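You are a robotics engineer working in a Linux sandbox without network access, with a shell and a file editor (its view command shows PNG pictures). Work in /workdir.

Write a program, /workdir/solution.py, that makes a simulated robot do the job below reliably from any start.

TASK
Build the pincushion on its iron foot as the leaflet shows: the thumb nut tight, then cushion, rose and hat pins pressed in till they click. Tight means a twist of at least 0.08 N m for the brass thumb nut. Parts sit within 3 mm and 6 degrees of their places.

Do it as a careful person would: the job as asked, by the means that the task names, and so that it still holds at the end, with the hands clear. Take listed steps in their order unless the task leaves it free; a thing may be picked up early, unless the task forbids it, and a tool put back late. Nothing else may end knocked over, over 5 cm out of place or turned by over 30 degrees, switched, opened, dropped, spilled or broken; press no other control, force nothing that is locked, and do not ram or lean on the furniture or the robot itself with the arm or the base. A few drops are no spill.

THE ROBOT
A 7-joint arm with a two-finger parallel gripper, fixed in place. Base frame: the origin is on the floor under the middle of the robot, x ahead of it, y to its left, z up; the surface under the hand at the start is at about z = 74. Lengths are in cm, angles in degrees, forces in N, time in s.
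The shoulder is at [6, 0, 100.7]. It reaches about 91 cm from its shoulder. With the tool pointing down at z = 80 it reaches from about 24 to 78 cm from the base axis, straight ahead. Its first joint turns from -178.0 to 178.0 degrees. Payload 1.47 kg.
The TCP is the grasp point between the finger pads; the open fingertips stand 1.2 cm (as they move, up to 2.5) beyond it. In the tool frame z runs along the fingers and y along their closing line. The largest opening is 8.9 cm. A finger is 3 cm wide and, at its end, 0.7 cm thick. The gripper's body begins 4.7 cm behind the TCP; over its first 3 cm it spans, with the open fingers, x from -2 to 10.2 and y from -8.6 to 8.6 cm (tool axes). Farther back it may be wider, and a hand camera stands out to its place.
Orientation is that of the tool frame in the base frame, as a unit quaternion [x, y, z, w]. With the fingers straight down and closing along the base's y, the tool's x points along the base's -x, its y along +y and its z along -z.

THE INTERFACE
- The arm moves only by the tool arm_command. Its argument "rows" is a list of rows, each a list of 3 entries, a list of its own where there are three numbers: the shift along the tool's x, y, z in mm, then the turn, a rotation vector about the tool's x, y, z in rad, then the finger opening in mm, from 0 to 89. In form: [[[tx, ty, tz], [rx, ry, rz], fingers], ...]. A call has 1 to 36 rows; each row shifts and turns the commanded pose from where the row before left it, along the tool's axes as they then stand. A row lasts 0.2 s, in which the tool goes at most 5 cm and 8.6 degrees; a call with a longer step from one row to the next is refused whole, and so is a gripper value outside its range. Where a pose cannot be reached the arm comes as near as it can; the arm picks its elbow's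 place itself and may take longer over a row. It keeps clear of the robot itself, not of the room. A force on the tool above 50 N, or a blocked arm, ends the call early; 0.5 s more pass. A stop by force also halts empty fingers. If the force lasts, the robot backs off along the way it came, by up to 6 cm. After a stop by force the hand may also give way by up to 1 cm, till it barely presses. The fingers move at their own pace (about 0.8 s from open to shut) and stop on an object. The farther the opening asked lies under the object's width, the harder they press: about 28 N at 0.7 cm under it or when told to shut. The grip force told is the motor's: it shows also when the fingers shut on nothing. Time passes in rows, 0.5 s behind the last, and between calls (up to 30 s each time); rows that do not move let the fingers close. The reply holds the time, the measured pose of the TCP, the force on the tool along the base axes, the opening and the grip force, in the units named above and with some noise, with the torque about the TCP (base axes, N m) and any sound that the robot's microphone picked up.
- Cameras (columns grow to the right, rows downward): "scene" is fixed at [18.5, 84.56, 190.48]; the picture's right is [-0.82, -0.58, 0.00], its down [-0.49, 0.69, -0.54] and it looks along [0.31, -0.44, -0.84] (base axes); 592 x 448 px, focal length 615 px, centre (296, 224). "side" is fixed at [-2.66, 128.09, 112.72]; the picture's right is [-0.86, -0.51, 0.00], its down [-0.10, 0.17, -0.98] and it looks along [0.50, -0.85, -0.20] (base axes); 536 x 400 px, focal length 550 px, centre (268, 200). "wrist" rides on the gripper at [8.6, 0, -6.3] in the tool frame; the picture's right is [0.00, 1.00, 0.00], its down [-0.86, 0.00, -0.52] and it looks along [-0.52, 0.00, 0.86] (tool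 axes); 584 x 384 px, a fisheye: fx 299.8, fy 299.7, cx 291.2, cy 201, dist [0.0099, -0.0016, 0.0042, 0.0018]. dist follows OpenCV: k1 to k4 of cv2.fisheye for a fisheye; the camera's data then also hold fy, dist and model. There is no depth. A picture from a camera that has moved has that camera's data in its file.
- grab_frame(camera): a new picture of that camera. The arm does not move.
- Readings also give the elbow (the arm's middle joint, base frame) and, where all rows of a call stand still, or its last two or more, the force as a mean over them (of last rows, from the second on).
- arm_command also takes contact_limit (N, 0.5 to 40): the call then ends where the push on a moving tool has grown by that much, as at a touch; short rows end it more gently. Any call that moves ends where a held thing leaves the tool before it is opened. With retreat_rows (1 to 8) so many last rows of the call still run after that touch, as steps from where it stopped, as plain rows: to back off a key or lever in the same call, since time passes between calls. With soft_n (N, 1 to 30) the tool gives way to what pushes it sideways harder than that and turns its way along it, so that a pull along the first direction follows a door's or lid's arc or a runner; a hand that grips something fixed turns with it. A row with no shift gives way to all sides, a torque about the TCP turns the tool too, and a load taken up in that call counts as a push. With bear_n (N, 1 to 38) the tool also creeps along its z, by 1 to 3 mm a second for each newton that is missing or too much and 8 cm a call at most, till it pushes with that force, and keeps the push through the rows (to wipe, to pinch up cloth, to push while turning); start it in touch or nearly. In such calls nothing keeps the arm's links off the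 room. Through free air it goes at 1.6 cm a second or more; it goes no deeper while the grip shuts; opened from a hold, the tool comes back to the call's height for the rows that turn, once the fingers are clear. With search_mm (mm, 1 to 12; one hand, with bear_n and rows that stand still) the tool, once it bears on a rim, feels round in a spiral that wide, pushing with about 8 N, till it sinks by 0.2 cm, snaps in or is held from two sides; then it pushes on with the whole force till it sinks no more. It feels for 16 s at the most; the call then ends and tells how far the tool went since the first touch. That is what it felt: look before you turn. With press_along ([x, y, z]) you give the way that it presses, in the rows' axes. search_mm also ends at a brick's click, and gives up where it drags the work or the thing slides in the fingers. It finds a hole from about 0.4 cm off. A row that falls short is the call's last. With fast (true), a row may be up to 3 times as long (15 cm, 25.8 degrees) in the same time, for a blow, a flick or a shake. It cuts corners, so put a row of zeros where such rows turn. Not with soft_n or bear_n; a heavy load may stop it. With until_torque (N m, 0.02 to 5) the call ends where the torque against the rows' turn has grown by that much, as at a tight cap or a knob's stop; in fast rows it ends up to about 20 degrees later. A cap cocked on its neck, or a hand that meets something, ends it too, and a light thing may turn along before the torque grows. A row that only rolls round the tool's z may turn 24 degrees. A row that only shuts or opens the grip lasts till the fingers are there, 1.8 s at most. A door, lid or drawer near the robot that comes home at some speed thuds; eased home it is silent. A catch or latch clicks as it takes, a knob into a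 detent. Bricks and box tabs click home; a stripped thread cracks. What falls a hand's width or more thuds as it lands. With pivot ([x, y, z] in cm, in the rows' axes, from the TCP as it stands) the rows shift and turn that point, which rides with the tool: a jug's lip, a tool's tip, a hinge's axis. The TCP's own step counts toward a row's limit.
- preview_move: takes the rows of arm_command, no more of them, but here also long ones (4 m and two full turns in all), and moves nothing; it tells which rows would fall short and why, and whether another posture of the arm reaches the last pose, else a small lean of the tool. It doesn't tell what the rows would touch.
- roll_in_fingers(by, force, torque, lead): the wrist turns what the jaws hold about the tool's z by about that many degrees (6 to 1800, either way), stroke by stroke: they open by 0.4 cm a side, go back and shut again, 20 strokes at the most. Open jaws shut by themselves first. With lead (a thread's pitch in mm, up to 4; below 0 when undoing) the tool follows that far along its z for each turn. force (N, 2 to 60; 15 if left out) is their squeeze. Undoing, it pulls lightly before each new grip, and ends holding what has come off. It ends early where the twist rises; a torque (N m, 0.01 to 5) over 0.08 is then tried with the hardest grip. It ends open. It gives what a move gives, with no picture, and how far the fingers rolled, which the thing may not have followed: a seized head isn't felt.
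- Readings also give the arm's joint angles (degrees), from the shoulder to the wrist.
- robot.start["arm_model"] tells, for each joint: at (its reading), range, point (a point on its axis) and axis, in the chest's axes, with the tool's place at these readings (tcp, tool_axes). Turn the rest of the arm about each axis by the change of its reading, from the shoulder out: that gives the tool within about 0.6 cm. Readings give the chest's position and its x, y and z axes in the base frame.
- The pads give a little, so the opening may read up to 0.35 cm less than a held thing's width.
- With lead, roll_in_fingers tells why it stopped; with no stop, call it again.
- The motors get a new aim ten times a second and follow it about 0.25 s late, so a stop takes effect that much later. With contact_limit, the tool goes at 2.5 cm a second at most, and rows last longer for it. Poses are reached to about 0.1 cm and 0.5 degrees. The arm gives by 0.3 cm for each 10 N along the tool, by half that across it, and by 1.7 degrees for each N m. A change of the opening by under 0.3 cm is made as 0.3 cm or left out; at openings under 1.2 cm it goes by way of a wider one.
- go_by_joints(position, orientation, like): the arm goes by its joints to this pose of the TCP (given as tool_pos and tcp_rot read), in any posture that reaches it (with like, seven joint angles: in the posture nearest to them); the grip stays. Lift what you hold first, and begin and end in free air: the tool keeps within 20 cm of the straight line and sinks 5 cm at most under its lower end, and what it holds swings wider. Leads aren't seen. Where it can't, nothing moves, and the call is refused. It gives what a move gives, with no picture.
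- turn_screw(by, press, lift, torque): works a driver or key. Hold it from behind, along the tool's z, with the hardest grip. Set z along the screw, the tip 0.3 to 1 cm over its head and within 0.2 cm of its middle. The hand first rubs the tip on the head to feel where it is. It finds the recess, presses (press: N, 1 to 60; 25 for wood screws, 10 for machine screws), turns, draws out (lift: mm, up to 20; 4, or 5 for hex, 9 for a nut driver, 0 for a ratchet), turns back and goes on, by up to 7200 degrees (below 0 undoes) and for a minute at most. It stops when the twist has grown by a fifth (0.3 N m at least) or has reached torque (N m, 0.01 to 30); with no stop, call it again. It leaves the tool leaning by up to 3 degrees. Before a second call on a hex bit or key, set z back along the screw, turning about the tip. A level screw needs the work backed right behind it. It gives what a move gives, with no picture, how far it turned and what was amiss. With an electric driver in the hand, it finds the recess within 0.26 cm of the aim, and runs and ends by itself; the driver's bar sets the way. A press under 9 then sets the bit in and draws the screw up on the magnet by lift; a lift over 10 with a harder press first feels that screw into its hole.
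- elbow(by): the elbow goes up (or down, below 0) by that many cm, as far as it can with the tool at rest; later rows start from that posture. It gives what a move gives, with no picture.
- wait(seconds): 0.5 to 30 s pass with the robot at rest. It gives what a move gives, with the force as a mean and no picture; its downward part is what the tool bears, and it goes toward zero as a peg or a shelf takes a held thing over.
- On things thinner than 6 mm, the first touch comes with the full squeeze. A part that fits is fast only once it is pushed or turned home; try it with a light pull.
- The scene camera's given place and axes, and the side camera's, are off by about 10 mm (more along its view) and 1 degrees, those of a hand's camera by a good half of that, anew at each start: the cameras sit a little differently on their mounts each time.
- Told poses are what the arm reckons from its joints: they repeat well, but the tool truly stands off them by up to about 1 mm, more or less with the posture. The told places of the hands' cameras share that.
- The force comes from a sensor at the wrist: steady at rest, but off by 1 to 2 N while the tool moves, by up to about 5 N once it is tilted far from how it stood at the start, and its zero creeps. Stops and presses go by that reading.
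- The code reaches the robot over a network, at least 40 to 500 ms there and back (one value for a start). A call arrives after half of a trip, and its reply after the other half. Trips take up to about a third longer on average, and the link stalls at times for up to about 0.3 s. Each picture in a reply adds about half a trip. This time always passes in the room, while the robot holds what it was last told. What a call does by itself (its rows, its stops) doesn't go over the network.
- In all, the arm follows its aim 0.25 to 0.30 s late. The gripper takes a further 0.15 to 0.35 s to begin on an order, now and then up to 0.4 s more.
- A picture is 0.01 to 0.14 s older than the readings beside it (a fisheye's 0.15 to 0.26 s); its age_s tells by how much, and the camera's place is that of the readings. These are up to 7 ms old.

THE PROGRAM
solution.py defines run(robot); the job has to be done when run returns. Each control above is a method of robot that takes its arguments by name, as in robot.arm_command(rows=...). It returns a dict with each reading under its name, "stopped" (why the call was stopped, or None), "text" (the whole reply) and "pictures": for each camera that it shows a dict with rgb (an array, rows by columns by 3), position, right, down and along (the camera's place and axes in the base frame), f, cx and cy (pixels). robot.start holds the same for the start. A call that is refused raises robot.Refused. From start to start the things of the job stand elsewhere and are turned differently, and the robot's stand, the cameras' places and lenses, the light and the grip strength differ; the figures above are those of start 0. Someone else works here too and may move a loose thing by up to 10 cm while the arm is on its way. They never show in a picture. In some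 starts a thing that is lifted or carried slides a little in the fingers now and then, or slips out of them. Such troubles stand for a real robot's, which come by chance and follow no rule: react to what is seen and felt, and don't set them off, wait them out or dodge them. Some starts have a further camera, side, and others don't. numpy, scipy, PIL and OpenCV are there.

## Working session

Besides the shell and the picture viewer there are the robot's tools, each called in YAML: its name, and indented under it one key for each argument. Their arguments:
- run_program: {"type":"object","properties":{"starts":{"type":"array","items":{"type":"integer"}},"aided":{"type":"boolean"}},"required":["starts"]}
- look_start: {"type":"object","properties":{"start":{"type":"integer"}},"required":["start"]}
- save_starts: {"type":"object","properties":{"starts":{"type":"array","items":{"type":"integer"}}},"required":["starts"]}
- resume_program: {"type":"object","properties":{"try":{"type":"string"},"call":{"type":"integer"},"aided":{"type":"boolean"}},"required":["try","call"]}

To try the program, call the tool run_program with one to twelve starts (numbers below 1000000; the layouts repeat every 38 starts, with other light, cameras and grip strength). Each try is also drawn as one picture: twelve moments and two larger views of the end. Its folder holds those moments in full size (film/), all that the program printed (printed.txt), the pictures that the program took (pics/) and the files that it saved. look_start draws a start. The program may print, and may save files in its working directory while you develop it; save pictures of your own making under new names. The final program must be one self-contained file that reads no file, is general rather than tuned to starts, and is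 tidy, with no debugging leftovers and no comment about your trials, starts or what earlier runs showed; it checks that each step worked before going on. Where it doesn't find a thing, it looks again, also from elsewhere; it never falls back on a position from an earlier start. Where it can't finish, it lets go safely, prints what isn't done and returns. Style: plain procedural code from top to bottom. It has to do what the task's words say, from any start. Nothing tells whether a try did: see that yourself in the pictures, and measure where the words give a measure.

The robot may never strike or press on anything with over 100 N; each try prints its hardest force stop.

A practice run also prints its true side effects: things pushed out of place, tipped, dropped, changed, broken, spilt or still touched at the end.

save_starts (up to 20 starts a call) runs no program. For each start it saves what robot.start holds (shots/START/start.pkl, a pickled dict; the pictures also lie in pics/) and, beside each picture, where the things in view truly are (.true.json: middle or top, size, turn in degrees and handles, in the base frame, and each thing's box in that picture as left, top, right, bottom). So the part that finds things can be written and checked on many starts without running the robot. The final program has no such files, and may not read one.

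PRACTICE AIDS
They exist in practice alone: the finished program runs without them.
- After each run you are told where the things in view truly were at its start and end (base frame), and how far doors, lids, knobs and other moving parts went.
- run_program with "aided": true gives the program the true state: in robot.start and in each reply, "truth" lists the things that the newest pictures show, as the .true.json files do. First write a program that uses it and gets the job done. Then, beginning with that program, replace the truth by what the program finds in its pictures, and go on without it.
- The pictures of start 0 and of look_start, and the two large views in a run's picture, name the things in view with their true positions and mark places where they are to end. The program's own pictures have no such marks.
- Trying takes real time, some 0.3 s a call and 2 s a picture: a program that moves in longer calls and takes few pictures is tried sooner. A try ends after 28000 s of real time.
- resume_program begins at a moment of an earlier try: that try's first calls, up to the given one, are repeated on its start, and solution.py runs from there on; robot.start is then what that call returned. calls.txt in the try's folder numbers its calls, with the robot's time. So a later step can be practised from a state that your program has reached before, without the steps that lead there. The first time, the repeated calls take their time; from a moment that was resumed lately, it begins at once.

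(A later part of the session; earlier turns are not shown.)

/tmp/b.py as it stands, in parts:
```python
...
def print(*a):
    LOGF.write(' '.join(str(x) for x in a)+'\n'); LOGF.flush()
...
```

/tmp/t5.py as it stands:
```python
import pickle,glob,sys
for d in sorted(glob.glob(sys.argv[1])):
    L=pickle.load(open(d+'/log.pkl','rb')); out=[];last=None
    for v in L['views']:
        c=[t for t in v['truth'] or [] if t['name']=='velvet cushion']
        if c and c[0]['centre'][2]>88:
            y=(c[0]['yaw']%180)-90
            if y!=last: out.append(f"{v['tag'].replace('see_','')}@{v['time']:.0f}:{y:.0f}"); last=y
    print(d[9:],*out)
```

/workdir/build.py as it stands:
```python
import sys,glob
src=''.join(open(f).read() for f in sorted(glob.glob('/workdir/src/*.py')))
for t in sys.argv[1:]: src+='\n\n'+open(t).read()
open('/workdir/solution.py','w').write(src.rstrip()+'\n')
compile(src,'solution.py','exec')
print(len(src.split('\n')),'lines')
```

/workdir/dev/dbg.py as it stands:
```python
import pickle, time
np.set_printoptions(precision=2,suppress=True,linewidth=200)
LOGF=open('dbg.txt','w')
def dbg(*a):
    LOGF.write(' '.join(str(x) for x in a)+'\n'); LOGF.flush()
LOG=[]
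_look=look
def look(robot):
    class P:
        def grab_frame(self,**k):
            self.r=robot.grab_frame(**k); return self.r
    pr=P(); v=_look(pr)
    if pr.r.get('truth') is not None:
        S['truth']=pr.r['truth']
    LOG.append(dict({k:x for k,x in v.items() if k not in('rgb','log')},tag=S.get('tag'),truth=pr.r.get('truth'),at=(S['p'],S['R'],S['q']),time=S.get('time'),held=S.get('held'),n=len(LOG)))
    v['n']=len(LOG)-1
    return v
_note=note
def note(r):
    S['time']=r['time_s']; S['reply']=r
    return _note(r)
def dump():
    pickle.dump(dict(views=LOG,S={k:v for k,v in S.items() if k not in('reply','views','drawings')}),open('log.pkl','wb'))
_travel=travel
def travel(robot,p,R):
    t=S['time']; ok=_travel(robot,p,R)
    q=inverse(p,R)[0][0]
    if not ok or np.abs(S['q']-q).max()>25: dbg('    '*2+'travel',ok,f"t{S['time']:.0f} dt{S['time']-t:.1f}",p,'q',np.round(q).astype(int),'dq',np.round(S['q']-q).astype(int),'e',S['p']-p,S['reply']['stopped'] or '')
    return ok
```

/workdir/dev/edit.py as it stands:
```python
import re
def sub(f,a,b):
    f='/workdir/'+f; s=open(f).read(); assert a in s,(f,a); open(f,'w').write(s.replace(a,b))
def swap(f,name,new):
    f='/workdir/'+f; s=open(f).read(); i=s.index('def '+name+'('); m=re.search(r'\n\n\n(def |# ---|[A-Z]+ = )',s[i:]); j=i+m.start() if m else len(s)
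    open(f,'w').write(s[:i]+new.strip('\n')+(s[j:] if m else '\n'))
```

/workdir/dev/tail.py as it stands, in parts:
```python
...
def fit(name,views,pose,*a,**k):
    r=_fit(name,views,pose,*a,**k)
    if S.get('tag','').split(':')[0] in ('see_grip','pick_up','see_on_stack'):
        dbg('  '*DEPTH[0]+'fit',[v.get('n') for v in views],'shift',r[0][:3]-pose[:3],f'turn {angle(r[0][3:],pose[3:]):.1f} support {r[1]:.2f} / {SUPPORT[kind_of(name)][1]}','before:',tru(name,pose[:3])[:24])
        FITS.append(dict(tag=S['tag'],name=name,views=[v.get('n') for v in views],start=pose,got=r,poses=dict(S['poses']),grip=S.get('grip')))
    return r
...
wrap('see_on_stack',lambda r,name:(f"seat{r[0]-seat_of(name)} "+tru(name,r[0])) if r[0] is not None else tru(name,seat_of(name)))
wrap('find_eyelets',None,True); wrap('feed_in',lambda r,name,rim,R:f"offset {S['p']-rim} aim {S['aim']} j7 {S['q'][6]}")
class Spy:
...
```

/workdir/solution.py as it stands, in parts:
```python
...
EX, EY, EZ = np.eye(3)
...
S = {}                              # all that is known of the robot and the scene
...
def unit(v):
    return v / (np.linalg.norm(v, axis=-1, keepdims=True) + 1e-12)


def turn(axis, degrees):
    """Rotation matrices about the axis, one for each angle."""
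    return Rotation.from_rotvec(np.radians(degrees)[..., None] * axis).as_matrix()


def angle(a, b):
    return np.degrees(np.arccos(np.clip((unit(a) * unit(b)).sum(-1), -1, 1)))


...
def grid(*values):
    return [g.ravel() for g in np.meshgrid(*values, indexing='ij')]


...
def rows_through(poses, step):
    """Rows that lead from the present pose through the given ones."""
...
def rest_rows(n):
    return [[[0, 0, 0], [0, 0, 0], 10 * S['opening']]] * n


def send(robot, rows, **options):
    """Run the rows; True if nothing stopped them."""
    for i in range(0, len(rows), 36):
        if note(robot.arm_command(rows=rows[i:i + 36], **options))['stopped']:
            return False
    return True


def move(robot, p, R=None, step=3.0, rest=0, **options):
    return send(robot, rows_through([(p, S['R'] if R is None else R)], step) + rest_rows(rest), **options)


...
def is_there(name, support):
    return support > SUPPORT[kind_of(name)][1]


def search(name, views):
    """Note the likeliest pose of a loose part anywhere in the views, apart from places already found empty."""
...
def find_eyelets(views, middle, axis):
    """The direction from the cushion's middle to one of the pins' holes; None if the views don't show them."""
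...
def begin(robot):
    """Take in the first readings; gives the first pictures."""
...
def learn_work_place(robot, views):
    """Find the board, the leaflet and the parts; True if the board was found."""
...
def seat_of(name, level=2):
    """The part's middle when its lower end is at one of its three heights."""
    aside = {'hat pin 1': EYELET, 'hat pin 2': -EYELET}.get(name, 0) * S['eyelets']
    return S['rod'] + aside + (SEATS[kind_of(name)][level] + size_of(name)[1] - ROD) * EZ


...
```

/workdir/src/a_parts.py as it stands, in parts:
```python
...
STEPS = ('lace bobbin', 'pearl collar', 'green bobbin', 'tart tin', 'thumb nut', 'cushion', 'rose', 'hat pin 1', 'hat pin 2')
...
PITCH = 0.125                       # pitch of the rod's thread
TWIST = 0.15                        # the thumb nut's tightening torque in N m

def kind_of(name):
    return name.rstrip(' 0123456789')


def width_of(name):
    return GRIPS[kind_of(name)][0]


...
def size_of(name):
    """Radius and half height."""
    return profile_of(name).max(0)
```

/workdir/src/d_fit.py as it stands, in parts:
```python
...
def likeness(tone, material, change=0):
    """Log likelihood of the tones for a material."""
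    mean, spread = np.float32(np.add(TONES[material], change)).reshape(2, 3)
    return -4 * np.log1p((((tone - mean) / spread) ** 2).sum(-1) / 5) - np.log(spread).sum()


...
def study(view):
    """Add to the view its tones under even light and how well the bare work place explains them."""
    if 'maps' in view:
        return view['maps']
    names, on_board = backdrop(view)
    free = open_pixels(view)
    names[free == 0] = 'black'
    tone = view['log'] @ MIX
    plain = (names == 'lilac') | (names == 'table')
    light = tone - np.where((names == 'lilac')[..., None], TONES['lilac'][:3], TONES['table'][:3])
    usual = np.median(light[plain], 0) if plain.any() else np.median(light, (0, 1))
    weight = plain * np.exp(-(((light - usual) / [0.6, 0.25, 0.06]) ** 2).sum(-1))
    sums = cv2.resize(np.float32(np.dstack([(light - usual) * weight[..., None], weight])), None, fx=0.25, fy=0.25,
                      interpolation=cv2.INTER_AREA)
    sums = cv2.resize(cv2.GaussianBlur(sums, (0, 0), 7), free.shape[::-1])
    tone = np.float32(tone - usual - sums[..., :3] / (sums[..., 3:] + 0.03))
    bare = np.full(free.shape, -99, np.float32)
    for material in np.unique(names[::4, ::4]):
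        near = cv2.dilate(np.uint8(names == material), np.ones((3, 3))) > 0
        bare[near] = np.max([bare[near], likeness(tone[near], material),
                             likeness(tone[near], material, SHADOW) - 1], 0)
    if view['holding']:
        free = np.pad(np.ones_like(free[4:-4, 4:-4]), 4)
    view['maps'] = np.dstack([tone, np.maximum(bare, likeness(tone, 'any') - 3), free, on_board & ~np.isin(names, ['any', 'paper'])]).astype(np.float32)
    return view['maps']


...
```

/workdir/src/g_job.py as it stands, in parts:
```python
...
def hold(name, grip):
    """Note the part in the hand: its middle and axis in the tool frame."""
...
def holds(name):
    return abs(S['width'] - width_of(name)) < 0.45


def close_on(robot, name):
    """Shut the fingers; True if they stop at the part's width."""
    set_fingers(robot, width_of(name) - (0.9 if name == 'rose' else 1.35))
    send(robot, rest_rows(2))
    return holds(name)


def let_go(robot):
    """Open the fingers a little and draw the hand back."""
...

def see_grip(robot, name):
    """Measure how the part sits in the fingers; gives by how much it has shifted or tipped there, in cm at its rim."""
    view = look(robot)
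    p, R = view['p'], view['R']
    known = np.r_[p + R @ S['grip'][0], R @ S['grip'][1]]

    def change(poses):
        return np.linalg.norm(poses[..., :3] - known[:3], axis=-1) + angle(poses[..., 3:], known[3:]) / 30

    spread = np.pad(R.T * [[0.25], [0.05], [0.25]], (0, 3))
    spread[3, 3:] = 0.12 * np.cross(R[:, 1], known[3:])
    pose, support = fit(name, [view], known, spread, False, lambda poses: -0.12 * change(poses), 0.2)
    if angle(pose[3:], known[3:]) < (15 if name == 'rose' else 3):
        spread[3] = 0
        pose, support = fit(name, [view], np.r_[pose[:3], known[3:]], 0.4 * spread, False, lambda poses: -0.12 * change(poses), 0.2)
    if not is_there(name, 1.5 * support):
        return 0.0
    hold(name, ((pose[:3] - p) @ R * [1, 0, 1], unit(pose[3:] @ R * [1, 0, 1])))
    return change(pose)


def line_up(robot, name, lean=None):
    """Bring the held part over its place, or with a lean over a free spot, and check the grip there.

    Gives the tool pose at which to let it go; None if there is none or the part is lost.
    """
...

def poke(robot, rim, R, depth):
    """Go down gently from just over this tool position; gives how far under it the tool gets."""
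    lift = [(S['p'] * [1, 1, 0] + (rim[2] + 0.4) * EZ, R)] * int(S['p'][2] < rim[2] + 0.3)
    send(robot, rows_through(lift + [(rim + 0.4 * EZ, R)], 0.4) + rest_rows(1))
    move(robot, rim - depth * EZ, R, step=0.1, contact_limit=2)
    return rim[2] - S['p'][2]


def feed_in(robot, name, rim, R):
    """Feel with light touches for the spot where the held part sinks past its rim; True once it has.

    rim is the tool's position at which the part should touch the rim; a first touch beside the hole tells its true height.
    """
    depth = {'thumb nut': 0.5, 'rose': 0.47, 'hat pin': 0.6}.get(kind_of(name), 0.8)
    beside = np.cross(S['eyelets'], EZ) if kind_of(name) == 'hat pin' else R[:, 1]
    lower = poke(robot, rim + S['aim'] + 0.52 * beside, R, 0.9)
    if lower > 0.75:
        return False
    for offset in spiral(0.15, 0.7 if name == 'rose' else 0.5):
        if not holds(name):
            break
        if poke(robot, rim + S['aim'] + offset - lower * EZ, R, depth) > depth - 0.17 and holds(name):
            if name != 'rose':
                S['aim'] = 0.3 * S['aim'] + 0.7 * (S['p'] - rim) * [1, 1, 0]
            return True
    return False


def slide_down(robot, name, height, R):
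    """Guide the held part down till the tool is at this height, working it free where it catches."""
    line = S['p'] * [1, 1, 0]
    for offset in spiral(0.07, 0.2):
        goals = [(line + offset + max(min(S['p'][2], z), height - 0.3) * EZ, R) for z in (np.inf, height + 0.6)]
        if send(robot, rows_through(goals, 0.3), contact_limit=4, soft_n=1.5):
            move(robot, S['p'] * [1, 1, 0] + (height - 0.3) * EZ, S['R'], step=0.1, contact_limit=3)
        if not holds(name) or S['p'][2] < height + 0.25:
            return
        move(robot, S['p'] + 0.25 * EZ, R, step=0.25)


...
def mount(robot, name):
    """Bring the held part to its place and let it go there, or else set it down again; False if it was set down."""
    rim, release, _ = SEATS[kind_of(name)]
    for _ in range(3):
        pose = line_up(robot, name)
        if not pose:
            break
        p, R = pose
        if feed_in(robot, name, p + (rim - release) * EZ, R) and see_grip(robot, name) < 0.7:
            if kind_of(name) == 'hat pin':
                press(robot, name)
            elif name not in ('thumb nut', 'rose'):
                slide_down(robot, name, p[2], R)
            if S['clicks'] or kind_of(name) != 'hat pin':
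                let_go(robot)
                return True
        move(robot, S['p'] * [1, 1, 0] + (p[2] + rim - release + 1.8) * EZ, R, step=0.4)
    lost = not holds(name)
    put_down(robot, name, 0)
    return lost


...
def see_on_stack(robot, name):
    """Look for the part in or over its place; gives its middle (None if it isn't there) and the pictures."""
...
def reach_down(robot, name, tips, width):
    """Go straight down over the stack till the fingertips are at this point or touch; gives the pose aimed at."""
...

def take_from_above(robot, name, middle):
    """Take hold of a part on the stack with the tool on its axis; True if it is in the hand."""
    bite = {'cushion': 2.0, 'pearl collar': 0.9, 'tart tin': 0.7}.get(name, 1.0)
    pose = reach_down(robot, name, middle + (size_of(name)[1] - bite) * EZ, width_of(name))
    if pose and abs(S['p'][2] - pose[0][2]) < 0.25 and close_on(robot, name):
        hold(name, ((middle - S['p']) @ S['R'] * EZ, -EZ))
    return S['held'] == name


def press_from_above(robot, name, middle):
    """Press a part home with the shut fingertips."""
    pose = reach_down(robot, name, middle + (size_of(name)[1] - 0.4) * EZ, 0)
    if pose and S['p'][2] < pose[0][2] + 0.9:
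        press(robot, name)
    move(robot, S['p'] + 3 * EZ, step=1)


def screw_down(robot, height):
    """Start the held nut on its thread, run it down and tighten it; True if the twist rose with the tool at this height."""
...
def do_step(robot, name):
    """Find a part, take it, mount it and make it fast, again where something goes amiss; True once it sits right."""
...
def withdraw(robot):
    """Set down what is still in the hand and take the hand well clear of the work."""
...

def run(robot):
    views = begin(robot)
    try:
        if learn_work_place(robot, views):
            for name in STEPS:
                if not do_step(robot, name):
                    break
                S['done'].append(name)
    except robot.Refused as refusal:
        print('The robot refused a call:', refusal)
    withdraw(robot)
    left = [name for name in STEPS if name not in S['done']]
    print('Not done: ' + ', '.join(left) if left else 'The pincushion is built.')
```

```bash
cd /workdir && grep -h -A3 "> see_on_stack.*hat pin 1" runs/01[89]_*/dbg.txt | grep "< see_on_stack" | cut -c1-200; grep -l "see_on_stack.*None" runs/01[89]_*/dbg.txt
```

```text
    < see_on_stack t1109 cpu0.6 ([59.48 30.18 92.6 ], (view, view, view)) seat[0.07 0.04 0.02] err [-0.12  0.08  0.  ] true [59.6, 30.1, 92.6] tilt 1 yaw -60.0
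    < see_on_stack t1050 cpu0.6 ([59.72 24.87 92.62], (view, view, view)) seat[ 0.13 -0.07  0.03] err [ 0.12 -0.13  0.02] true [59.6, 25.0, 92.6] tilt 1 yaw -60.0
    < see_on_stack t1079 cpu0.7 ([59.7  10.04 92.53], (view, view, view)) seat[ 0.11 -0.01 -0.05] err [ 0.1   0.04 -0.07] true [59.6, 10.0, 92.6] tilt 1 yaw -34.0
    < see_on_stack t1013 cpu0.7 ([59.66  9.89 92.51], (view, view, view)) seat[ 0.04 -0.01 -0.07] err [ 0.16 -0.11 -0.09] true [59.5, 10.0, 92.6] tilt 1 yaw -35.0
    < see_on_stack t1135 cpu0.6 ([64.7  10.09 92.5 ], (view, view, view)) seat[ 0.13  0.03 -0.07] err [ 0.1  -0.01 -0.1 ] true [64.6, 10.1, 92.6] tilt 1 yaw -49.0
    < see_on_stack t1176 cpu0.6 ([64.55 15.09 92.55], (view, view, view)) seat[ 0.07 -0.04 -0.02] err [-0.05 -0.01 -0.05] true [64.6, 15.1, 92.6] tilt 0 yaw -34.0
    < see_on_stack t1021 cpu0.7 ([59.52 10.05 92.54], (view, view, view)) seat[ 0.14  0.05 -0.05] err [-0.08 -0.05 -0.06] true [59.6, 10.1, 92.6] tilt 1 yaw -34.0
    < see_on_stack t1125 cpu0.7 ([59.58 24.93 92.51], (view, view, view)) seat[ 0.1  -0.03 -0.06] err [-0.02 -0.07 -0.09] true [59.6, 25.0, 92.6] tilt 0 yaw -60.0
    < see_on_stack t1096 cpu0.6 ([59.4   0.04 92.53], (view, view, view)) seat[ 0.06 -0.05 -0.05] err [-0.1  -0.06 -0.07] true [59.5, 0.1, 92.6] tilt 2 yaw -49.0
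    < see_on_stack t1071 cpu1.0 (None, (view, view, view)) err [-8.54  6.74 16.96] true [68.2, 18.3, 75.6] tilt 83 yaw -17.0
    < see_on_stack t1192 cpu0.7 ([59.73 24.97 92.55], (view, view, view)) seat[ 0.06 -0.06 -0.01] err [ 0.13 -0.13 -0.05] true [59.6, 25.1, 92.6] tilt 1 yaw -60.0
    < see_on_stack t1157 cpu0.8 ([64.33 20.1  92.56], (view, view, view)) seat[ 0.08 -0.06 -0.02] err [-0.07 -0.   -0.04] true [64.4, 20.1, 92.6] tilt 1 yaw -75.0
    < see_on_stack t1177 cpu0.8 ([64.62 10.12 92.53], (view, view, view)) seat[ 0.07 -0.05 -0.04] err [ 0.12  0.02 -0.07] true [64.5, 10.1, 92.6] tilt 1 yaw -49.0
    < see_on_stack t1131 cpu0.8 ([59.72  0.07 92.56], (view, view, view)) seat[ 0.14  0.03 -0.02] err [ 0.12 -0.03 -0.04] true [59.6, 0.1, 92.6] tilt 1 yaw -48.0
    < see_on_stack t1057 cpu0.7 ([59.75 19.98 92.56], (view, view, view)) seat[ 0.04  0.04 -0.02] err [ 0.15 -0.12 -0.04] true [59.6, 20.1, 92.6] tilt 1 yaw -65.0
    < see_on_stack t1089 cpu0.7 ([59.63  0.07 92.52], (view, view, view)) seat[ 0.08 -0.11 -0.05] err [ 0.03 -0.03 -0.08] true [59.6, 0.1, 92.6] tilt 2 yaw -49.0
    < see_on_stack t1531 cpu0.8 ([59.58 19.98 92.54], (view, view, view)) seat[ 0.15 -0.07 -0.04] err [-0.02 -0.02 -0.06] true [59.6, 20.0, 92.6] tilt 1 yaw -64.0
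    < see_on_stack t1193 cpu0.8 ([59.71 24.94 92.57], (view, view, view)) seat[ 0.13 -0.03 -0.01] err [ 0.11 -0.06 -0.03] true [59.6, 25.0, 92.6] tilt 1 yaw -60.0
    < see_on_stack t1123 cpu0.9 ([59.53 20.12 92.52], (view, view, view)) seat[-0.05 -0.07 -0.01] err [ 0.03  0.02 -0.08] true [59.5, 20.1, 92.6] tilt 1 yaw -64.0
    < see_on_stack t1102 cpu0.8 ([64.56 20.05 92.58], (view, view, view)) seat[ 0.07 -0.1  -0.01] err [-0.04 -0.05 -0.02] true [64.6, 20.1, 92.6] tilt 1 yaw -64.0
    < see_on_stack t1211 cpu0.9 ([59.65 19.86 92.48], (view, view, view)) seat[ 0.1  -0.01 -0.07] err [ 0.05 -0.14 -0.12] true [59.6, 20.0, 92.6] tilt 1 yaw -63.0
    < see_on_stack t963 cpu0.8 ([59.55 25.01 92.55], (view, view, view)) seat[ 0.02 -0.04 -0.04] err [-0.05  0.01 -0.05] true [59.6, 25.0, 92.6] tilt 0 yaw -60.0
runs/018_start34/dbg.txt
runs/019_start1/dbg.txt
runs/019_start10/dbg.txt
runs/019_start27/dbg.txt
runs/019_start34/dbg.txt
```

```bash
cd /workdir && cat > /tmp/e1.py <<'EOF'
exec(open('/workdir/dev/edit.py').read())
G='src/g_job.py'
swap(G,'see_grip','''
def see_grip(robot, name):
    """Measure how the part sits in the fingers; gives by how much it has shifted or tipped there, in cm at its rim."""
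    view = look(robot)
    p, R = view['p'], view['R']
    known = np.r_[p + R @ S['grip'][0], R @ S['grip'][1]]

    def prior(poses):
        slide = np.clip(known[2] - poses[:, 2], 0, 2)
        shift = np.linalg.norm(poses[:, :3] + slide[:, None] * EZ - known[:3], axis=1)
        return -0.05 * slide - 0.12 * (shift + angle(poses[:, 3:], known[3:]) / 30)

    tint = 0.6 if name == 'rose' else 0.2
    spread = np.pad(R.T * [[0.25], [0.05], [0.25]], (0, 3))
    spread[3, 3:] = 0.12 * np.cross(R[:, 1], known[3:])
    fits = [fit(name, [view], known - [0, 0, slide, 0, 0, 0], spread, False, prior, tint) for slide in (0, 0.7, 1.4)]
    pose, support = max(fits, key=lambda found: found[1] + prior(found[0][None])[0])
    if angle(pose[3:], known[3:]) < (15 if name == 'rose' else 3):
        spread[3] = 0
        pose, support = fit(name, [view], np.r_[pose[:3], known[3:]], 0.4 * spread, False, prior, tint)
    if not is_there(name, 2.2 * support):
        return 0.0
    hold(name, ((pose[:3] - p) @ R * [1, 0, 1], unit(pose[3:] @ R * [1, 0, 1])))
    return np.linalg.norm(pose[:3] - known[:3]) + angle(pose[3:], known[3:]) / 30
''')
swap(G,'poke','''
def poke(robot, rim, R, depth):
    """Go down gently from over this tool position; gives how far under it the tool gets."""
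    over = max(S['p'][2] + 0.2, rim[2] + 0.4) * EZ
    send(robot, rows_through([(p * [1, 1, 0] + over, R) for p in (S['p'], rim)], 0.4) + rest_rows(1))
    move(robot, rim - depth * EZ, R, step=0.1, contact_limit=2)
    return rim[2] - S['p'][2]
''')
swap(G,'feed_in','''
def feed_in(robot, name, rim, R):
    """Feel with light touches for the spot where the held part sinks past its rim; True once it has.

    rim is the tool's position at which the part should touch the rim; a first touch beside the hole tells its true height.
    A spot that has been tried is ruled out, and one where a bore's edge sinks a little over the rod's tip draws the search.
    """
    def near(spot, size):
        return np.exp(-(((spots - spot)[:, :2] / size) ** 2).sum(1))

    depth = 0.8 if name in STEPS[:4] + ('cushion',) else 0.48
    beside = np.cross(S['eyelets'], EZ) if kind_of(name) == 'hat pin' else R[:, 1]
    lower = poke(robot, rim + S['aim'] + 0.52 * beside, R, 0.9)
    offsets = np.stack(grid(np.arange(-28, 29) / 40, np.arange(-28, 29) / 40, [0]), -1)
    spots, worth = rim + S['aim'] + offsets - lower * EZ, -15 * (offsets ** 2).sum(1)
    for _ in range(30):
        if S['clicks'] or lower > 0.75 or not holds(name):
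            break
        spot = spots[worth.argmax()]
        if 0.3 < poke(robot, spot, R, depth) < depth - 0.17:
            move(robot, S['p'] * [1, 1, 0] + (spot[2] - depth) * EZ, R, step=0.1, contact_limit=3, soft_n=1.5)
        sunk = spot[2] - S['p'][2]
        if sunk > depth - 0.17 and holds(name):
            if name != 'rose':
                S['aim'] = 0.3 * S['aim'] + 0.7 * (S['p'] - rim) * [1, 1, 0]
            return True
        worth -= 1.5 * near(S['p'], 0.08) + 0.3 * near(spot, 0.08)
        if name in STEPS[:5]:
            worth += 14 * (np.clip(sunk, 0, 0.25) - 0.07) * near(S['p'], 0.22)
    return S['clicks'] > 0
''')
swap(G,'take_from_above','''
def take_from_above(robot, name, middle):
    """Take hold of a part on the stack with the tool on its axis; True if it is in the hand."""
    bite = {'cushion': 1.35, 'pearl collar': 0.9, 'tart tin': 0.7}.get(name, 1.0)
    pose = reach_down(robot, name, middle + (size_of(name)[1] - bite) * EZ, width_of(name))
    if pose and abs(S['p'][2] - pose[0][2]) < 0.25 and close_on(robot, name):
        hold(name, ((middle - S['p']) @ S['R'] * EZ, -EZ))
    return S['held'] == name
''')
swap(G,'secure','''
def see_skew(name, middle, views):
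    """By how much the cushion is turned, going by its holes or the pins in them; None if the views don't tell."""
    other, guess = ('hat pin 1', middle + 2 * (S['rod'] - middle) * [1, 1, 0]) if name == 'hat pin 2' else ('cushion', None)
    guess = S['poses']['cushion'][0] if guess is None else guess
    pose, support = fit(other, views, np.r_[guess, EZ], np.diag([0.15, 0.15, 0.15, 0, 0, 0]))
    line = unit((pose[:3] - middle) * [1, 1, 0]) if kind_of(name) == 'hat pin' else find_eyelets(views, pose[:3], EZ)
    if line is None or not is_there(other, 1.5 * support):
        return None
    S['eyelets'] = line * np.sign(line @ S['board axes'][:, 1])
    return np.degrees(np.arcsin(S['eyelets'] @ S['board axes'][:, 0]))


def secure(robot, name):
    """Look at a part on the stack and do what it still needs, till it is seen to sit right; True once it does."""
    seat, tight, clicking = seat_of(name), False, name in STEPS[5:]
    for _ in range(8):
        middle, views = see_on_stack(robot, name)
        if middle is None:
            return False
        if name in STEPS[:6]:
            S['rod'] = S['rod'] + (middle - S['rod']) * [1, 1, 0] * (1 if name == 'cushion' else 0.4)
        high, skew = middle[2] - seat[2], see_skew(name, middle, views) if clicking else 0.0
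        if skew is None:
            continue
        if clicking and not S['clicks'] and (abs(skew) < SKEW or name != 'cushion'):
            press_from_above(robot, name, middle)
        elif high > 0.27 and name in STEPS[6:]:
            S['clicks'] = 0
        elif high < 0.27 and abs(skew) < SKEW and (tight or name != 'thumb nut'):
            return True
        else:
            part = 'cushion' if clicking else name
            if take_from_above(robot, part, np.r_[S['rod'][:2], S['poses'][part][0][2]]):
                if part == 'thumb nut':
                    tight = screw_down(robot, S['p'][2] - high)
                elif high > 0.27:
                    slide_down(robot, part, S['p'][2] - high, S['R'])
                else:
                    move(robot, S['p'], turn(EZ, skew) @ S['R'], rest=3)
            let_go(robot)
    return False
''')
sub(G,"""    other, guess = ('hat pin 1', middle + 2 * (S['rod'] - middle) * [1, 1, 0]) if name == 'hat pin 2' else ('cushion', None)
    guess = S['poses']['cushion'][0] if guess is None else guess
""","""    other, guess = 'cushion', S['poses']['cushion'][0]
    if name == 'hat pin 2':
        other, guess = 'hat pin 1', middle + 2 * (S['rod'] - middle) * [1, 1, 0]
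""")
swap(G,'run','''
def run(robot):
    views = begin(robot)
    try:
        if learn_work_place(robot, views):
            for name in STEPS:
                if not do_step(robot, name):
                    break
                S['done'].append(name)
    except (robot.Refused, ValueError, IndexError, KeyError) as error:
        print('Stopped early:', error)
    with suppress(robot.Refused):
        withdraw(robot)
    left = [name for name in STEPS if name not in S['done']]
    print('Not done: ' + ', '.join(left) if left else 'The pincushion is built.')
''')
sub('src/a_parts.py',"TWIST = 0.15 ","SKEW = 3.0                          # how far the cushion may be turned off its place\nTWIST = 0.15 ")
EOF
python3 /tmp/e1.py && sed -i "s/wrap('find_eyelets',None,True); /wrap('see_skew',None,True); /" dev/tail.py && python3 build.py dev/dbg.py dev/tail.py && python3 -c "import ast;ast.parse(open('solution.py').read())" && grep -n "see_skew\|SKEW" solution.py; grep -n "> do_step" runs/019_start6/dbg.txt runs/019_start31/dbg.txt
```

```text
1595 lines
199:SKEW = 3.0                          # how far the cushion may be turned off its place
1415:def see_skew(name, middle, views):
1437:        high, skew = middle[2] - seat[2], see_skew(name, middle, views) if clicking else 0.0
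1440:        if clicking and not S['clicks'] and (abs(skew) < SKEW or name != 'cushion'):
1444:        elif high < 0.27 and abs(skew) < SKEW and (tight or name != 'thumb nut'):
1577:wrap('see_skew',None,True); wrap('feed_in',lambda r,name,rim,R:f"offset {S['p']-rim} aim {S['aim']} j7 {S['q'][6]}")
runs/019_start6/dbg.txt:8:> do_step t44 call 20 lace bobbin
runs/019_start6/dbg.txt:40:> do_step t148 call 57 pearl collar
runs/019_start6/dbg.txt:73:> do_step t225 call 94 green bobbin
runs/019_start6/dbg.txt:105:> do_step t296 call 131 tart tin
runs/019_start6/dbg.txt:140:> do_step t373 call 172 thumb nut
runs/019_start6/dbg.txt:188:> do_step t646 call 239 cushion
runs/019_start6/dbg.txt:241:> do_step t776 call 308 rose
runs/019_start6/dbg.txt:285:> do_step t871 call 360 hat pin 1
runs/019_start6/dbg.txt:327:> do_step t963 call 410 hat pin 2
runs/019_start31/dbg.txt:8:> do_step t56 call 20 lace bobbin
runs/019_start31/dbg.txt:41:> do_step t180 call 57 pearl collar
runs/019_start31/dbg.txt:73:> do_step t266 call 94 green bobbin
runs/019_start31/dbg.txt:106:> do_step t357 call 132 tart tin
runs/019_start31/dbg.txt:139:> do_step t442 call 170 thumb nut
runs/019_start31/dbg.txt:185:> do_step t734 call 232 cushion
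runs/019_start31/dbg.txt:239:> do_step t894 call 301 rose
runs/019_start31/dbg.txt:278:> do_step t1013 call 350 hat pin 1
runs/019_start31/dbg.txt:310:> do_step t1102 call 388 hat pin 2
```

```bash
cd /workdir && cat > /tmp/e2.py <<'EOF'
exec(open('/workdir/dev/edit.py').read())
G='src/g_job.py'
sub(G,"""    other, guess = 'cushion', S['poses']['cushion'][0]
    if name""","""    other, guess = 'cushion', middle if name == 'cushion' else seat_of('cushion')
    if name""")
sub(G,"""            part = 'cushion' if clicking else name
            if take_from_above(robot, part, np.r_[S['rod'][:2], S['poses'][part][0][2]]):
""","""            part = 'cushion' if clicking else name
            if take_from_above(robot, part, seat_of(part) + high * (part == name) * EZ):
""")
sub(G,"""        p, R = pose
        if feed_in(robot, name, p + (rim - release) * EZ, R) and see_grip(robot, name) < 0.7:
""","""        p, R = pose
        S['clicks'] = 0
        if feed_in(robot, name, p + (rim - release) * EZ, R) and (S['clicks'] or see_grip(robot, name) < 0.7):
""")
EOF
python3 /tmp/e2.py
cat > dev/probe.py <<'EOF'

_see_skew=see_skew
def see_skew(name,middle,views):
    r=_see_skew(name,middle,views)
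    if name=='hat pin 2' and r is not None and not S.get('forced') and S['clicks']:
        S['forced']=True; dbg('      forced wrong skew'); return r+7
    return r
_screw_down=screw_down
def screw_down(robot,height):
    ok=_screw_down(robot,height)
    if ok and close_on(robot,'thumb nut'):
        send(robot,rest_rows(3)); R0=S['R']; t0=S['torque'].copy()
        for i in range(6):
            send(robot,[[[0,0,0],[0,0,0.006],10*S['opening']]]+rest_rows(3))
            a=np.degrees(Rotation.from_matrix(R0.T@S['R']).as_rotvec()[2]); tz=(S['torque']-t0)[2]
            dbg(f"      twist check turned {a:.2f} torque {tz:.3f} grip {S['reply']['finger_force']}")
            if abs(tz)>0.11: break
    return ok
EOF
python3 build.py dev/dbg.py dev/tail.py dev/probe.py && python3 -c "import ast;ast.parse(open('solution.py').read())"
```

```text
1616 lines
```

run_program:
  starts: [6,8,12,13]
  aided: true

```text
start 6: the program ran to its end; ended at 1114 s after 478 calls; force stops 0; side effects: none; picture: runs/020_start6/film.png
truly, at the start (base frame, cm): lace bobbin middle [56.9, 49.9, 77.3], turned 89.0 degrees; pearl collar middle [67.6, 43.4, 75.7], turned 116.0 degrees; green ribbon bobbin middle [60.5, 36.5, 76.6], turned -133.0 degrees; tart tin middle [63.6, 12.6, 75.7], turned 89.0 degrees; brass thumb nut middle [63.7, 3.0, 76.1], turned -35.0 degrees; velvet cushion middle [51.8, 12.1, 77.0], turned 10.0 degrees; ivory paper rose middle [45.1, 47.4, 75.1], turned 51.0 degrees; pearl hat pin middle [54.0, 3.5, 78.4], turned -90.0 degrees; pearl hat pin middle [54.0, -1.3, 78.4], turned -90.0 degrees
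truly, at the end (base frame, cm): lace bobbin middle [59.5, 23.1, 80.3], turned 64.0 degrees; pearl collar middle [59.5, 23.1, 83.1], turned 105.0 degrees; green ribbon bobbin middle [59.5, 23.1, 85.2], turned -147.0 degrees; tart tin middle [59.5, 23.0, 87.3], turned 77.0 degrees; brass thumb nut middle [59.5, 23.0, 88.1], turned -6.0 degrees; velvet cushion middle [59.5, 23.0, 88.9], turned 90.0 degrees; ivory paper rose middle [59.5, 23.1, 91.0], turned 56.0 degrees; pearl hat pin middle [59.6, 20.9, 92.6], turned -76.0 degrees; pearl hat pin middle [59.5, 25.1, 92.6], turned -30.0 degrees; iron foot middle [59.5, 23.0, 81.7], turned -91.0 degrees; lilac project board middle [59.5, 23.0, 75.3], turned -90.0 degrees
The pincushion is built.
t 1114

start 8: the program ran to its end; ended at 1183 s after 527 calls; force stops 0; side effects: none; picture: runs/020_start8/film.png
truly, at the start (base frame, cm): lace bobbin middle [54.6, 39.9, 77.3], turned -178.0 degrees; pearl collar middle [60.4, 36.1, 75.7], turned 39.0 degrees; green ribbon bobbin middle [56.0, 27.5, 76.6], turned 77.0 degrees; tart tin middle [68.5, -1.2, 75.7], turned -174.0 degrees; brass thumb nut middle [65.5, -7.5, 76.1], turned -90.0 degrees; velvet cushion middle [67.0, -15.9, 76.7], turned -100.0 degrees; ivory paper rose middle [44.7, 26.3, 75.1], turned -102.0 degrees; pearl hat pin middle [54.0, -6.5, 78.4], turned -90.0 degrees; pearl hat pin middle [54.0, -11.3, 78.4], turned -90.0 degrees
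truly, at the end (base frame, cm): lace bobbin middle [59.5, 13.1, 80.3], turned 158.0 degrees; pearl collar middle [59.6, 13.1, 83.1], turned 18.0 degrees; green ribbon bobbin middle [59.6, 13.1, 85.2], turned 54.0 degrees; tart tin middle [59.6, 13.1, 87.3], turned -165.0 degrees; brass thumb nut middle [59.5, 13.0, 88.1], turned -64.0 degrees; velvet cushion middle [59.6, 13.1, 88.9], turned -92.0 degrees; ivory paper rose middle [59.6, 13.1, 91.0], turned -94.0 degrees; pearl hat pin middle [59.6, 11.0, 92.6], turned -67.0 degrees; pearl hat pin middle [59.6, 15.2, 92.6], turned -34.0 degrees; iron foot middle [59.5, 13.0, 81.7], turned -90.0 degrees; lilac project board middle [59.5, 13.0, 75.3], turned -90.0 degrees
The pincushion is built.
t 1183

start 12: the program ran to its end; ended at 1826 s after 661 calls; force stops 0; side effects: none; picture: runs/020_start12/film.png
truly, at the start (base frame, cm): lace bobbin middle [69.0, 37.4, 77.3], turned 37.0 degrees; pearl collar middle [67.5, 19.8, 75.7], turned 89.0 degrees; green ribbon bobbin middle [73.5, 17.0, 76.1], turned 96.0 degrees; tart tin middle [66.5, 1.9, 75.7], turned -132.0 degrees; brass thumb nut middle [64.4, -5.8, 76.1], turned 86.0 degrees; velvet cushion middle [46.1, 1.9, 76.8], turned 34.0 degrees; ivory paper rose middle [51.5, 17.7, 76.2], turned -70.0 degrees; pearl hat pin middle [54.0, -6.5, 78.4], turned -90.0 degrees; pearl hat pin middle [54.0, -11.3, 78.4], turned -90.0 degrees
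truly, at the end (base frame, cm): lace bobbin middle [59.5, 13.1, 80.3], turned 32.0 degrees; pearl collar middle [59.5, 13.0, 83.1], turned 79.0 degrees; green ribbon bobbin middle [59.5, 13.0, 85.2], turned -95.0 degrees; tart tin middle [59.5, 13.0, 87.3], turned -144.0 degrees; brass thumb nut middle [59.5, 13.0, 88.1], turned -148.0 degrees; velvet cushion middle [59.5, 13.0, 88.9], turned -91.0 degrees; ivory paper rose middle [59.6, 13.0, 91.0], turned -66.0 degrees; pearl hat pin middle [59.5, 10.9, 92.6], turned -63.0 degrees; pearl hat pin middle [59.5, 15.0, 92.6], turned -33.0 degrees; iron foot middle [59.5, 13.0, 81.7], turned -91.0 degrees; lilac project board middle [59.5, 13.0, 75.3], turned -90.0 degrees
The pincushion is built.
t 1826

start 13: the program ran to its end; ended at 1265 s after 499 calls; force stops 0; side effects: none; picture: runs/020_start13/film.png
truly, at the start (base frame, cm): lace bobbin middle [69.7, 23.0, 77.3], turned 25.0 degrees; pearl collar middle [58.7, 28.7, 75.7], turned 2.0 degrees; green ribbon bobbin middle [55.7, 42.7, 76.0], turned -65.0 degrees; tart tin middle [65.5, 2.6, 75.7], turned -74.0 degrees; brass thumb nut middle [70.7, -5.4, 76.1], turned -52.0 degrees; velvet cushion middle [47.4, 1.6, 77.0], turned -150.0 degrees; ivory paper rose middle [47.4, 11.3, 76.2], turned 140.0 degrees; pearl hat pin middle [54.0, -6.5, 78.4], turned -90.0 degrees; pearl hat pin middle [54.0, -11.3, 78.4], turned -90.0 degrees
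truly, at the end (base frame, cm): lace bobbin middle [59.5, 13.0, 80.3], turned 15.0 degrees; pearl collar middle [59.5, 13.0, 83.1], turned -3.0 degrees; green ribbon bobbin middle [59.5, 13.0, 85.2], turned -120.0 degrees; tart tin middle [59.5, 13.0, 87.3], turned -16.0 degrees; brass thumb nut middle [59.5, 13.0, 88.1], turned -7.0 degrees; velvet cushion middle [59.5, 13.0, 88.9], turned -90.0 degrees; ivory paper rose middle [59.4, 12.9, 91.0], turned 116.0 degrees; pearl hat pin middle [59.5, 10.9, 92.6], turned -66.0 degrees; pearl hat pin middle [59.5, 15.0, 92.6], turned -34.0 degrees; iron foot middle [59.5, 13.0, 81.7], turned -91.0 degrees; lilac project board middle [59.5, 13.0, 75.3], turned -90.0 degrees
The pincushion is built.
t 1265
```

```bash
cd /workdir; python3 dev/brief.py 'runs/020_*'; python3 /tmp/t5.py 'runs/020_*' | cut -c1-300; grep -h "twist check" runs/020_*/dbg.txt; grep -h "see_skew\|forced" runs/020_*/dbg.txt | awk '{printf "%s ", ($1=="forced")?"FORCED":$5} END{print ""}'
```

```text
runs/020_start12 The pincushion is built. t 1826 
  lace bobb@20: pick SLIP NOWAY NOLINE PUT UNSEEN SURVEY pick g in2 g seen
  pearl col@108: err5.4 NOPICK SURVEY pick g in2 g seen
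  green bob@188: t25 pick g in2 g seen
  thumb nut@263: pick SLIP NOWAY NOLINE PUT UNSEEN SURVEY t90 pick g in3 g seen take tight seen
  cushion@381: t27 pick SLIP NOWAY NOLINE PUT UNSEEN SURVEY pick g in2 g seen take seen click seen
  rose@498: pick g0.00 in2 g seen click seen
  hat pin 2@585: pick g in3 g click seen take seen take seen
runs/020_start13 The pincushion is built. t 1265 
  green bob@100: t22 pick g0.38 in5 g seen
  thumb nut@188: pick g in6 g seen take tight seen
  hat pin 2@425: pick g in2 g click seen take seen take seen
runs/020_start6 The pincushion is built. t 1114 
  hat pin 2@404: pick g in2 g click seen take seen take seen
runs/020_start8 The pincushion is built. t 1183 
  thumb nut@184: pick g in16 g seen take tight seen
  cushion@278: t26 pick g in2 g seen take seen click seen
  hat pin 1@398: pick g in2 g click seen take seen
  hat pin 2@453: pick g in2 g click seen take seen take seen
start12 grip:cushion@1315:69 on_stack:cushion@1346:70 on_stack:cushion@1384:0 grip:hat pin 1@1616:-1 on_stack:hat pin 1@1636:-2 grip:hat pin 2@1708:-3 on_stack:hat pin 2@1726:-2 on_stack:hat pin 2@1768:6 on_stack:hat pin 2@1808:-1
start13 grip:cushion@795:-45 on_stack:cushion@823:-44 on_stack:cushion@858:1 on_stack:cushion@893:0 grip:hat pin 2@1163:1 on_stack:hat pin 2@1180:2 on_stack:hat pin 2@1218:7 on_stack:hat pin 2@1250:0
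start6 grip:cushion@704:-60 on_stack:cushion@761:0 grip:hat pin 1@946:-1 on_stack:hat pin 2@1037:1 on_stack:hat pin 2@1067:7 on_stack:hat pin 2@1101:0
start8 grip:cushion@750:74 grip:cushion@761:75 on_stack:cushion@774:74 on_stack:cushion@807:0 on_stack:cushion@838:-1 grip:hat pin 1@989:-2 on_stack:hat pin 1@1035:1 on_stack:hat pin 2@1106:2 on_stack:hat pin 2@1137:6 on_stack:hat pin 2@1169:-2
      twist check turned 0.00 torque 0.000 grip 28.0
      twist check turned 0.23 torque 0.150 grip 28.1
      twist check turned 0.00 torque 0.000 grip 28.0
      twist check turned 0.23 torque 0.110 grip 27.7
      twist check turned 0.57 torque 0.140 grip 27.5
      twist check turned 0.11 torque 0.000 grip 28.1
      twist check turned 0.34 torque 0.080 grip 28.1
      twist check turned 0.57 torque 0.090 grip 28.3
      twist check turned 0.91 torque 0.090 grip 27.3
      twist check turned 1.14 torque 0.090 grip 27.9
      twist check turned 1.26 torque 0.220 grip 28.3
      twist check turned 0.00 torque 0.000 grip 27.7
      twist check turned 0.11 torque 0.200 grip 27.8
-69.87 0.48 0.26 0.39 0.35 1.37 1.64 FORCED -6.92 0.20 44.46 -0.27 0.25 0.39 0.29 0.18 -2.59 FORCED -6.81 -0.15 59.83 0.45 0.28 0.80 0.59 1.10 -0.73 FORCED -7.57 -0.49 -74.37 0.69 1.31 2.03 1.26 3.17 -0.15 -2.92 FORCED -7.61 0.44 
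```

```bash
cd /workdir && awk '/> do_step.*thumb nut/{f=1} /> do_step.*cushion/{f=0} f' runs/020_start8/dbg.txt | grep "poke\|feed_in\|see_grip\|line_up" | cut -c1-200;  awk '/> do_step.*thumb nut/{f=1} /> do_step.*cushion/{f=0} f' runs/020_start13/dbg.txt | grep "poke\|feed_in\|see_grip\|line_up" | cut -c1-200; awk 'length>130{print FILENAME": "FNR": "length}' src/*.py; awk 'length>120' src/*.py | wc -l
```

```text
    > line_up t428 call 202 thumb nut
      < see_grip t432 cpu0.2 0.16 grip ([-0.08  0.    1.64], [ 0. -0. -1.]) w 2.45 tilt 0.4 err [ 0.08  0.13 -0.01] true [59.5, 13.1, 91.1] tilt 0 yaw -64.0
    < line_up t432 cpu0.3 ([59.64 13.11 90.46], R(z[-0.  0. -1.],x[0.97 0.26 0.  ])) 
    > feed_in t432 call 204 thumb nut
      < poke t438 cpu0.0 -0.01 p [59.67 12.61 90.97] F [0.4, 0.0, 0.2] T [0.0, 0.02, 0.01] w 2.45 clicks 0
      < poke t442 cpu0.0 0.15 p [59.47 12.99 90.82] F [0.5, -0.1, -0.4] T [0.01, 0.08, 0.0] w 2.45 clicks 0
      < poke t446 cpu0.0 0.07 p [59.45 13.11 90.9 ] F [1.3, -0.3, 0.0] T [-0.02, 0.05, 0.0] w 2.45 clicks 0
      < poke t449 cpu0.0 0.00 p [59.29 12.92 90.97] F [0.0, -0.2, 0.2] T [0.0, 0.06, 0.0] w 2.45 clicks 0
      < poke t453 cpu0.0 0.13 p [59.6  13.03 90.84] F [0.2, -0.4, 0.2] T [-0.01, 0.07, 0.0] w 2.45 clicks 0
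      < poke t456 cpu0.0 0.17 p [59.54 12.98 90.8 ] F [0.8, 0.6, -0.3] T [0.07, 0.05, 0.01] w 2.45 clicks 0
      < poke t460 cpu0.0 0.12 p [59.62 13.06 90.85] F [0.0, -0.6, 0.0] T [-0.01, 0.04, 0.01] w 2.45 clicks 0
      < poke t464 cpu0.0 0.19 p [59.59 12.95 90.78] F [0.1, 0.1, -0.3] T [0.02, 0.06, 0.01] w 2.45 clicks 0
      < poke t468 cpu0.0 0.19 p [59.54 12.93 90.78] F [0.5, 0.6, -1.1] T [0.05, 0.03, 0.0] w 2.45 clicks 0
      < poke t472 cpu0.0 0.13 p [59.62 12.96 90.84] F [0.3, 0.1, -0.6] T [-0.01, 0.07, 0.0] w 2.45 clicks 0
      < poke t475 cpu0.0 0.10 p [59.56 13.09 90.87] F [0.5, -0.3, 0.0] T [-0.01, 0.08, 0.01] w 2.45 clicks 0
      < poke t479 cpu0.0 0.11 p [59.48 12.93 90.86] F [1.4, 0.2, 0.3] T [0.02, 0.04, 0.0] w 2.45 clicks 0
      < poke t482 cpu0.0 0.10 p [59.55 12.9  90.87] F [0.4, 0.7, 0.1] T [0.03, 0.04, 0.0] w 2.45 clicks 0
      < poke t486 cpu0.0 0.02 p [59.74 13.   90.95] F [0.2, 0.0, -0.2] T [0.0, 0.05, 0.0] w 2.45 clicks 0
      < poke t489 cpu0.0 0.23 p [59.46 12.98 90.74] F [1.4, 0.2, -1.0] T [0.01, 0.04, 0.0] w 2.45 clicks 0
      < poke t494 cpu0.0 0.49 p [59.56 13.   90.48] F [1.1, -0.8, -0.6] T [0.04, 0.08, -0.01] w 2.45 clicks 0
    < feed_in t494 cpu0.1 True offset [-0.08 -0.11 -0.48] aim [-0.12 -0.1   0.  ] j7 3.9
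    < see_grip t494 cpu0.2 0.14 grip ([-0.07  0.    1.66], [ 0.  0. -1.]) w 2.45 tilt 0.3 err [ 0.04  0.17 -0.06] true [59.5, 13.0, 88.9] tilt 0 yaw -63.0
    > line_up t488 call 206 thumb nut
      < see_grip t491 cpu0.2 0.13 grip ([ 0.1  -0.    1.76], [ 0. -0. -1.]) w 2.44 tilt 0.3 err [-0.21 -0.14 -0.02] true [59.4, 12.8, 91.2] tilt 1 yaw -7.0
    < line_up t491 cpu0.3 ([59.22 12.91 90.6 ], R(z[-0.  0. -1.],x[0.97 0.26 0.  ])) 
    > feed_in t491 call 208 thumb nut
      < poke t499 cpu0.0 0.00 p [59.26 12.54 91.1 ] F [0.0, -0.1, 0.1] T [0.02, -0.02, 0.0] w 2.44 clicks 0
      < poke t503 cpu0.0 0.13 p [59.28 12.96 90.97] F [0.3, 0.6, 0.2] T [0.04, -0.08, 0.0] w 2.44 clicks 0
      < poke t507 cpu0.0 0.03 p [59.13 12.87 91.07] F [-0.7, -0.2, 0.2] T [0.02, -0.05, -0.01] w 2.44 clicks 0
      < poke t511 cpu0.0 0.14 p [59.29 13.1  90.96] F [0.3, -0.6, 0.4] T [0.03, -0.02, -0.01] w 2.44 clicks 0
      < poke t515 cpu0.0 0.12 p [59.22 13.07 90.98] F [1.1, -0.1, 0.6] T [0.02, -0.04, -0.01] w 2.44 clicks 0
      < poke t520 cpu0.0 0.52 p [59.35 13.06 90.58] F [0.1, -0.1, -0.8] T [0.04, -0.02, -0.02] w 2.44 clicks 0
    < feed_in t520 cpu0.0 True offset [ 0.13  0.15 -0.52] aim [0.08 0.12 0.  ] j7 0.4
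    < see_grip t520 cpu0.2 0.05 grip ([ 0.12 -0.    1.76], [ 0.  0. -1.]) w 2.44 tilt 0.2 err [-0.17 -0.07 -0.1 ] true [59.5, 13.0, 88.9] tilt 0 yaw -7.0
src/d_fit.py: 66: 152
25
```

```bash
cd /workdir && cat > /tmp/e3.py <<'EOF'
exec(open('/workdir/dev/edit.py').read())
sub('src/d_fit.py',"""    view['maps'] = np.dstack([tone, np.maximum(bare, likeness(tone, 'any') - 3), free, on_board & ~np.isin(names, ['any', 'paper'])]).astype(np.float32)
""","""    on_board &= ~np.isin(names, ['any', 'paper'])
    view['maps'] = np.float32(np.dstack([tone, np.maximum(bare, likeness(tone, 'any') - 3), free, on_board]))
""")
sub('src/d_fit.py','''"""Add to the view its tones under even light and how well the bare work place explains them."""''','''"""Maps of the view: its tones under even light, how well the bare work place explains them, open pixels, bare board."""''')
EOF
python3 /tmp/e3.py; cat build.py; python3 build.py dev/dbg.py dev/tail.py && python3 -c "import ast;ast.parse(open('solution.py').read())"; python3 dev/dry.py 2 2>&1 | tail -3
```

```text
import sys,glob
src=''.join(open(f).read() for f in sorted(glob.glob('/workdir/src/*.py')))
for t in sys.argv[1:]: src+='\n\n'+open(t).read()
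open('/workdir/solution.py','w').write(src.rstrip()+'\n')
compile(src,'solution.py','exec')
print(len(src.split('\n')),'lines')
1597 lines
rose 156 L70 L70 (1s)
hat pin 1 84 ok ok (1s)
hat pin 2 84 ok ok (1s)
```

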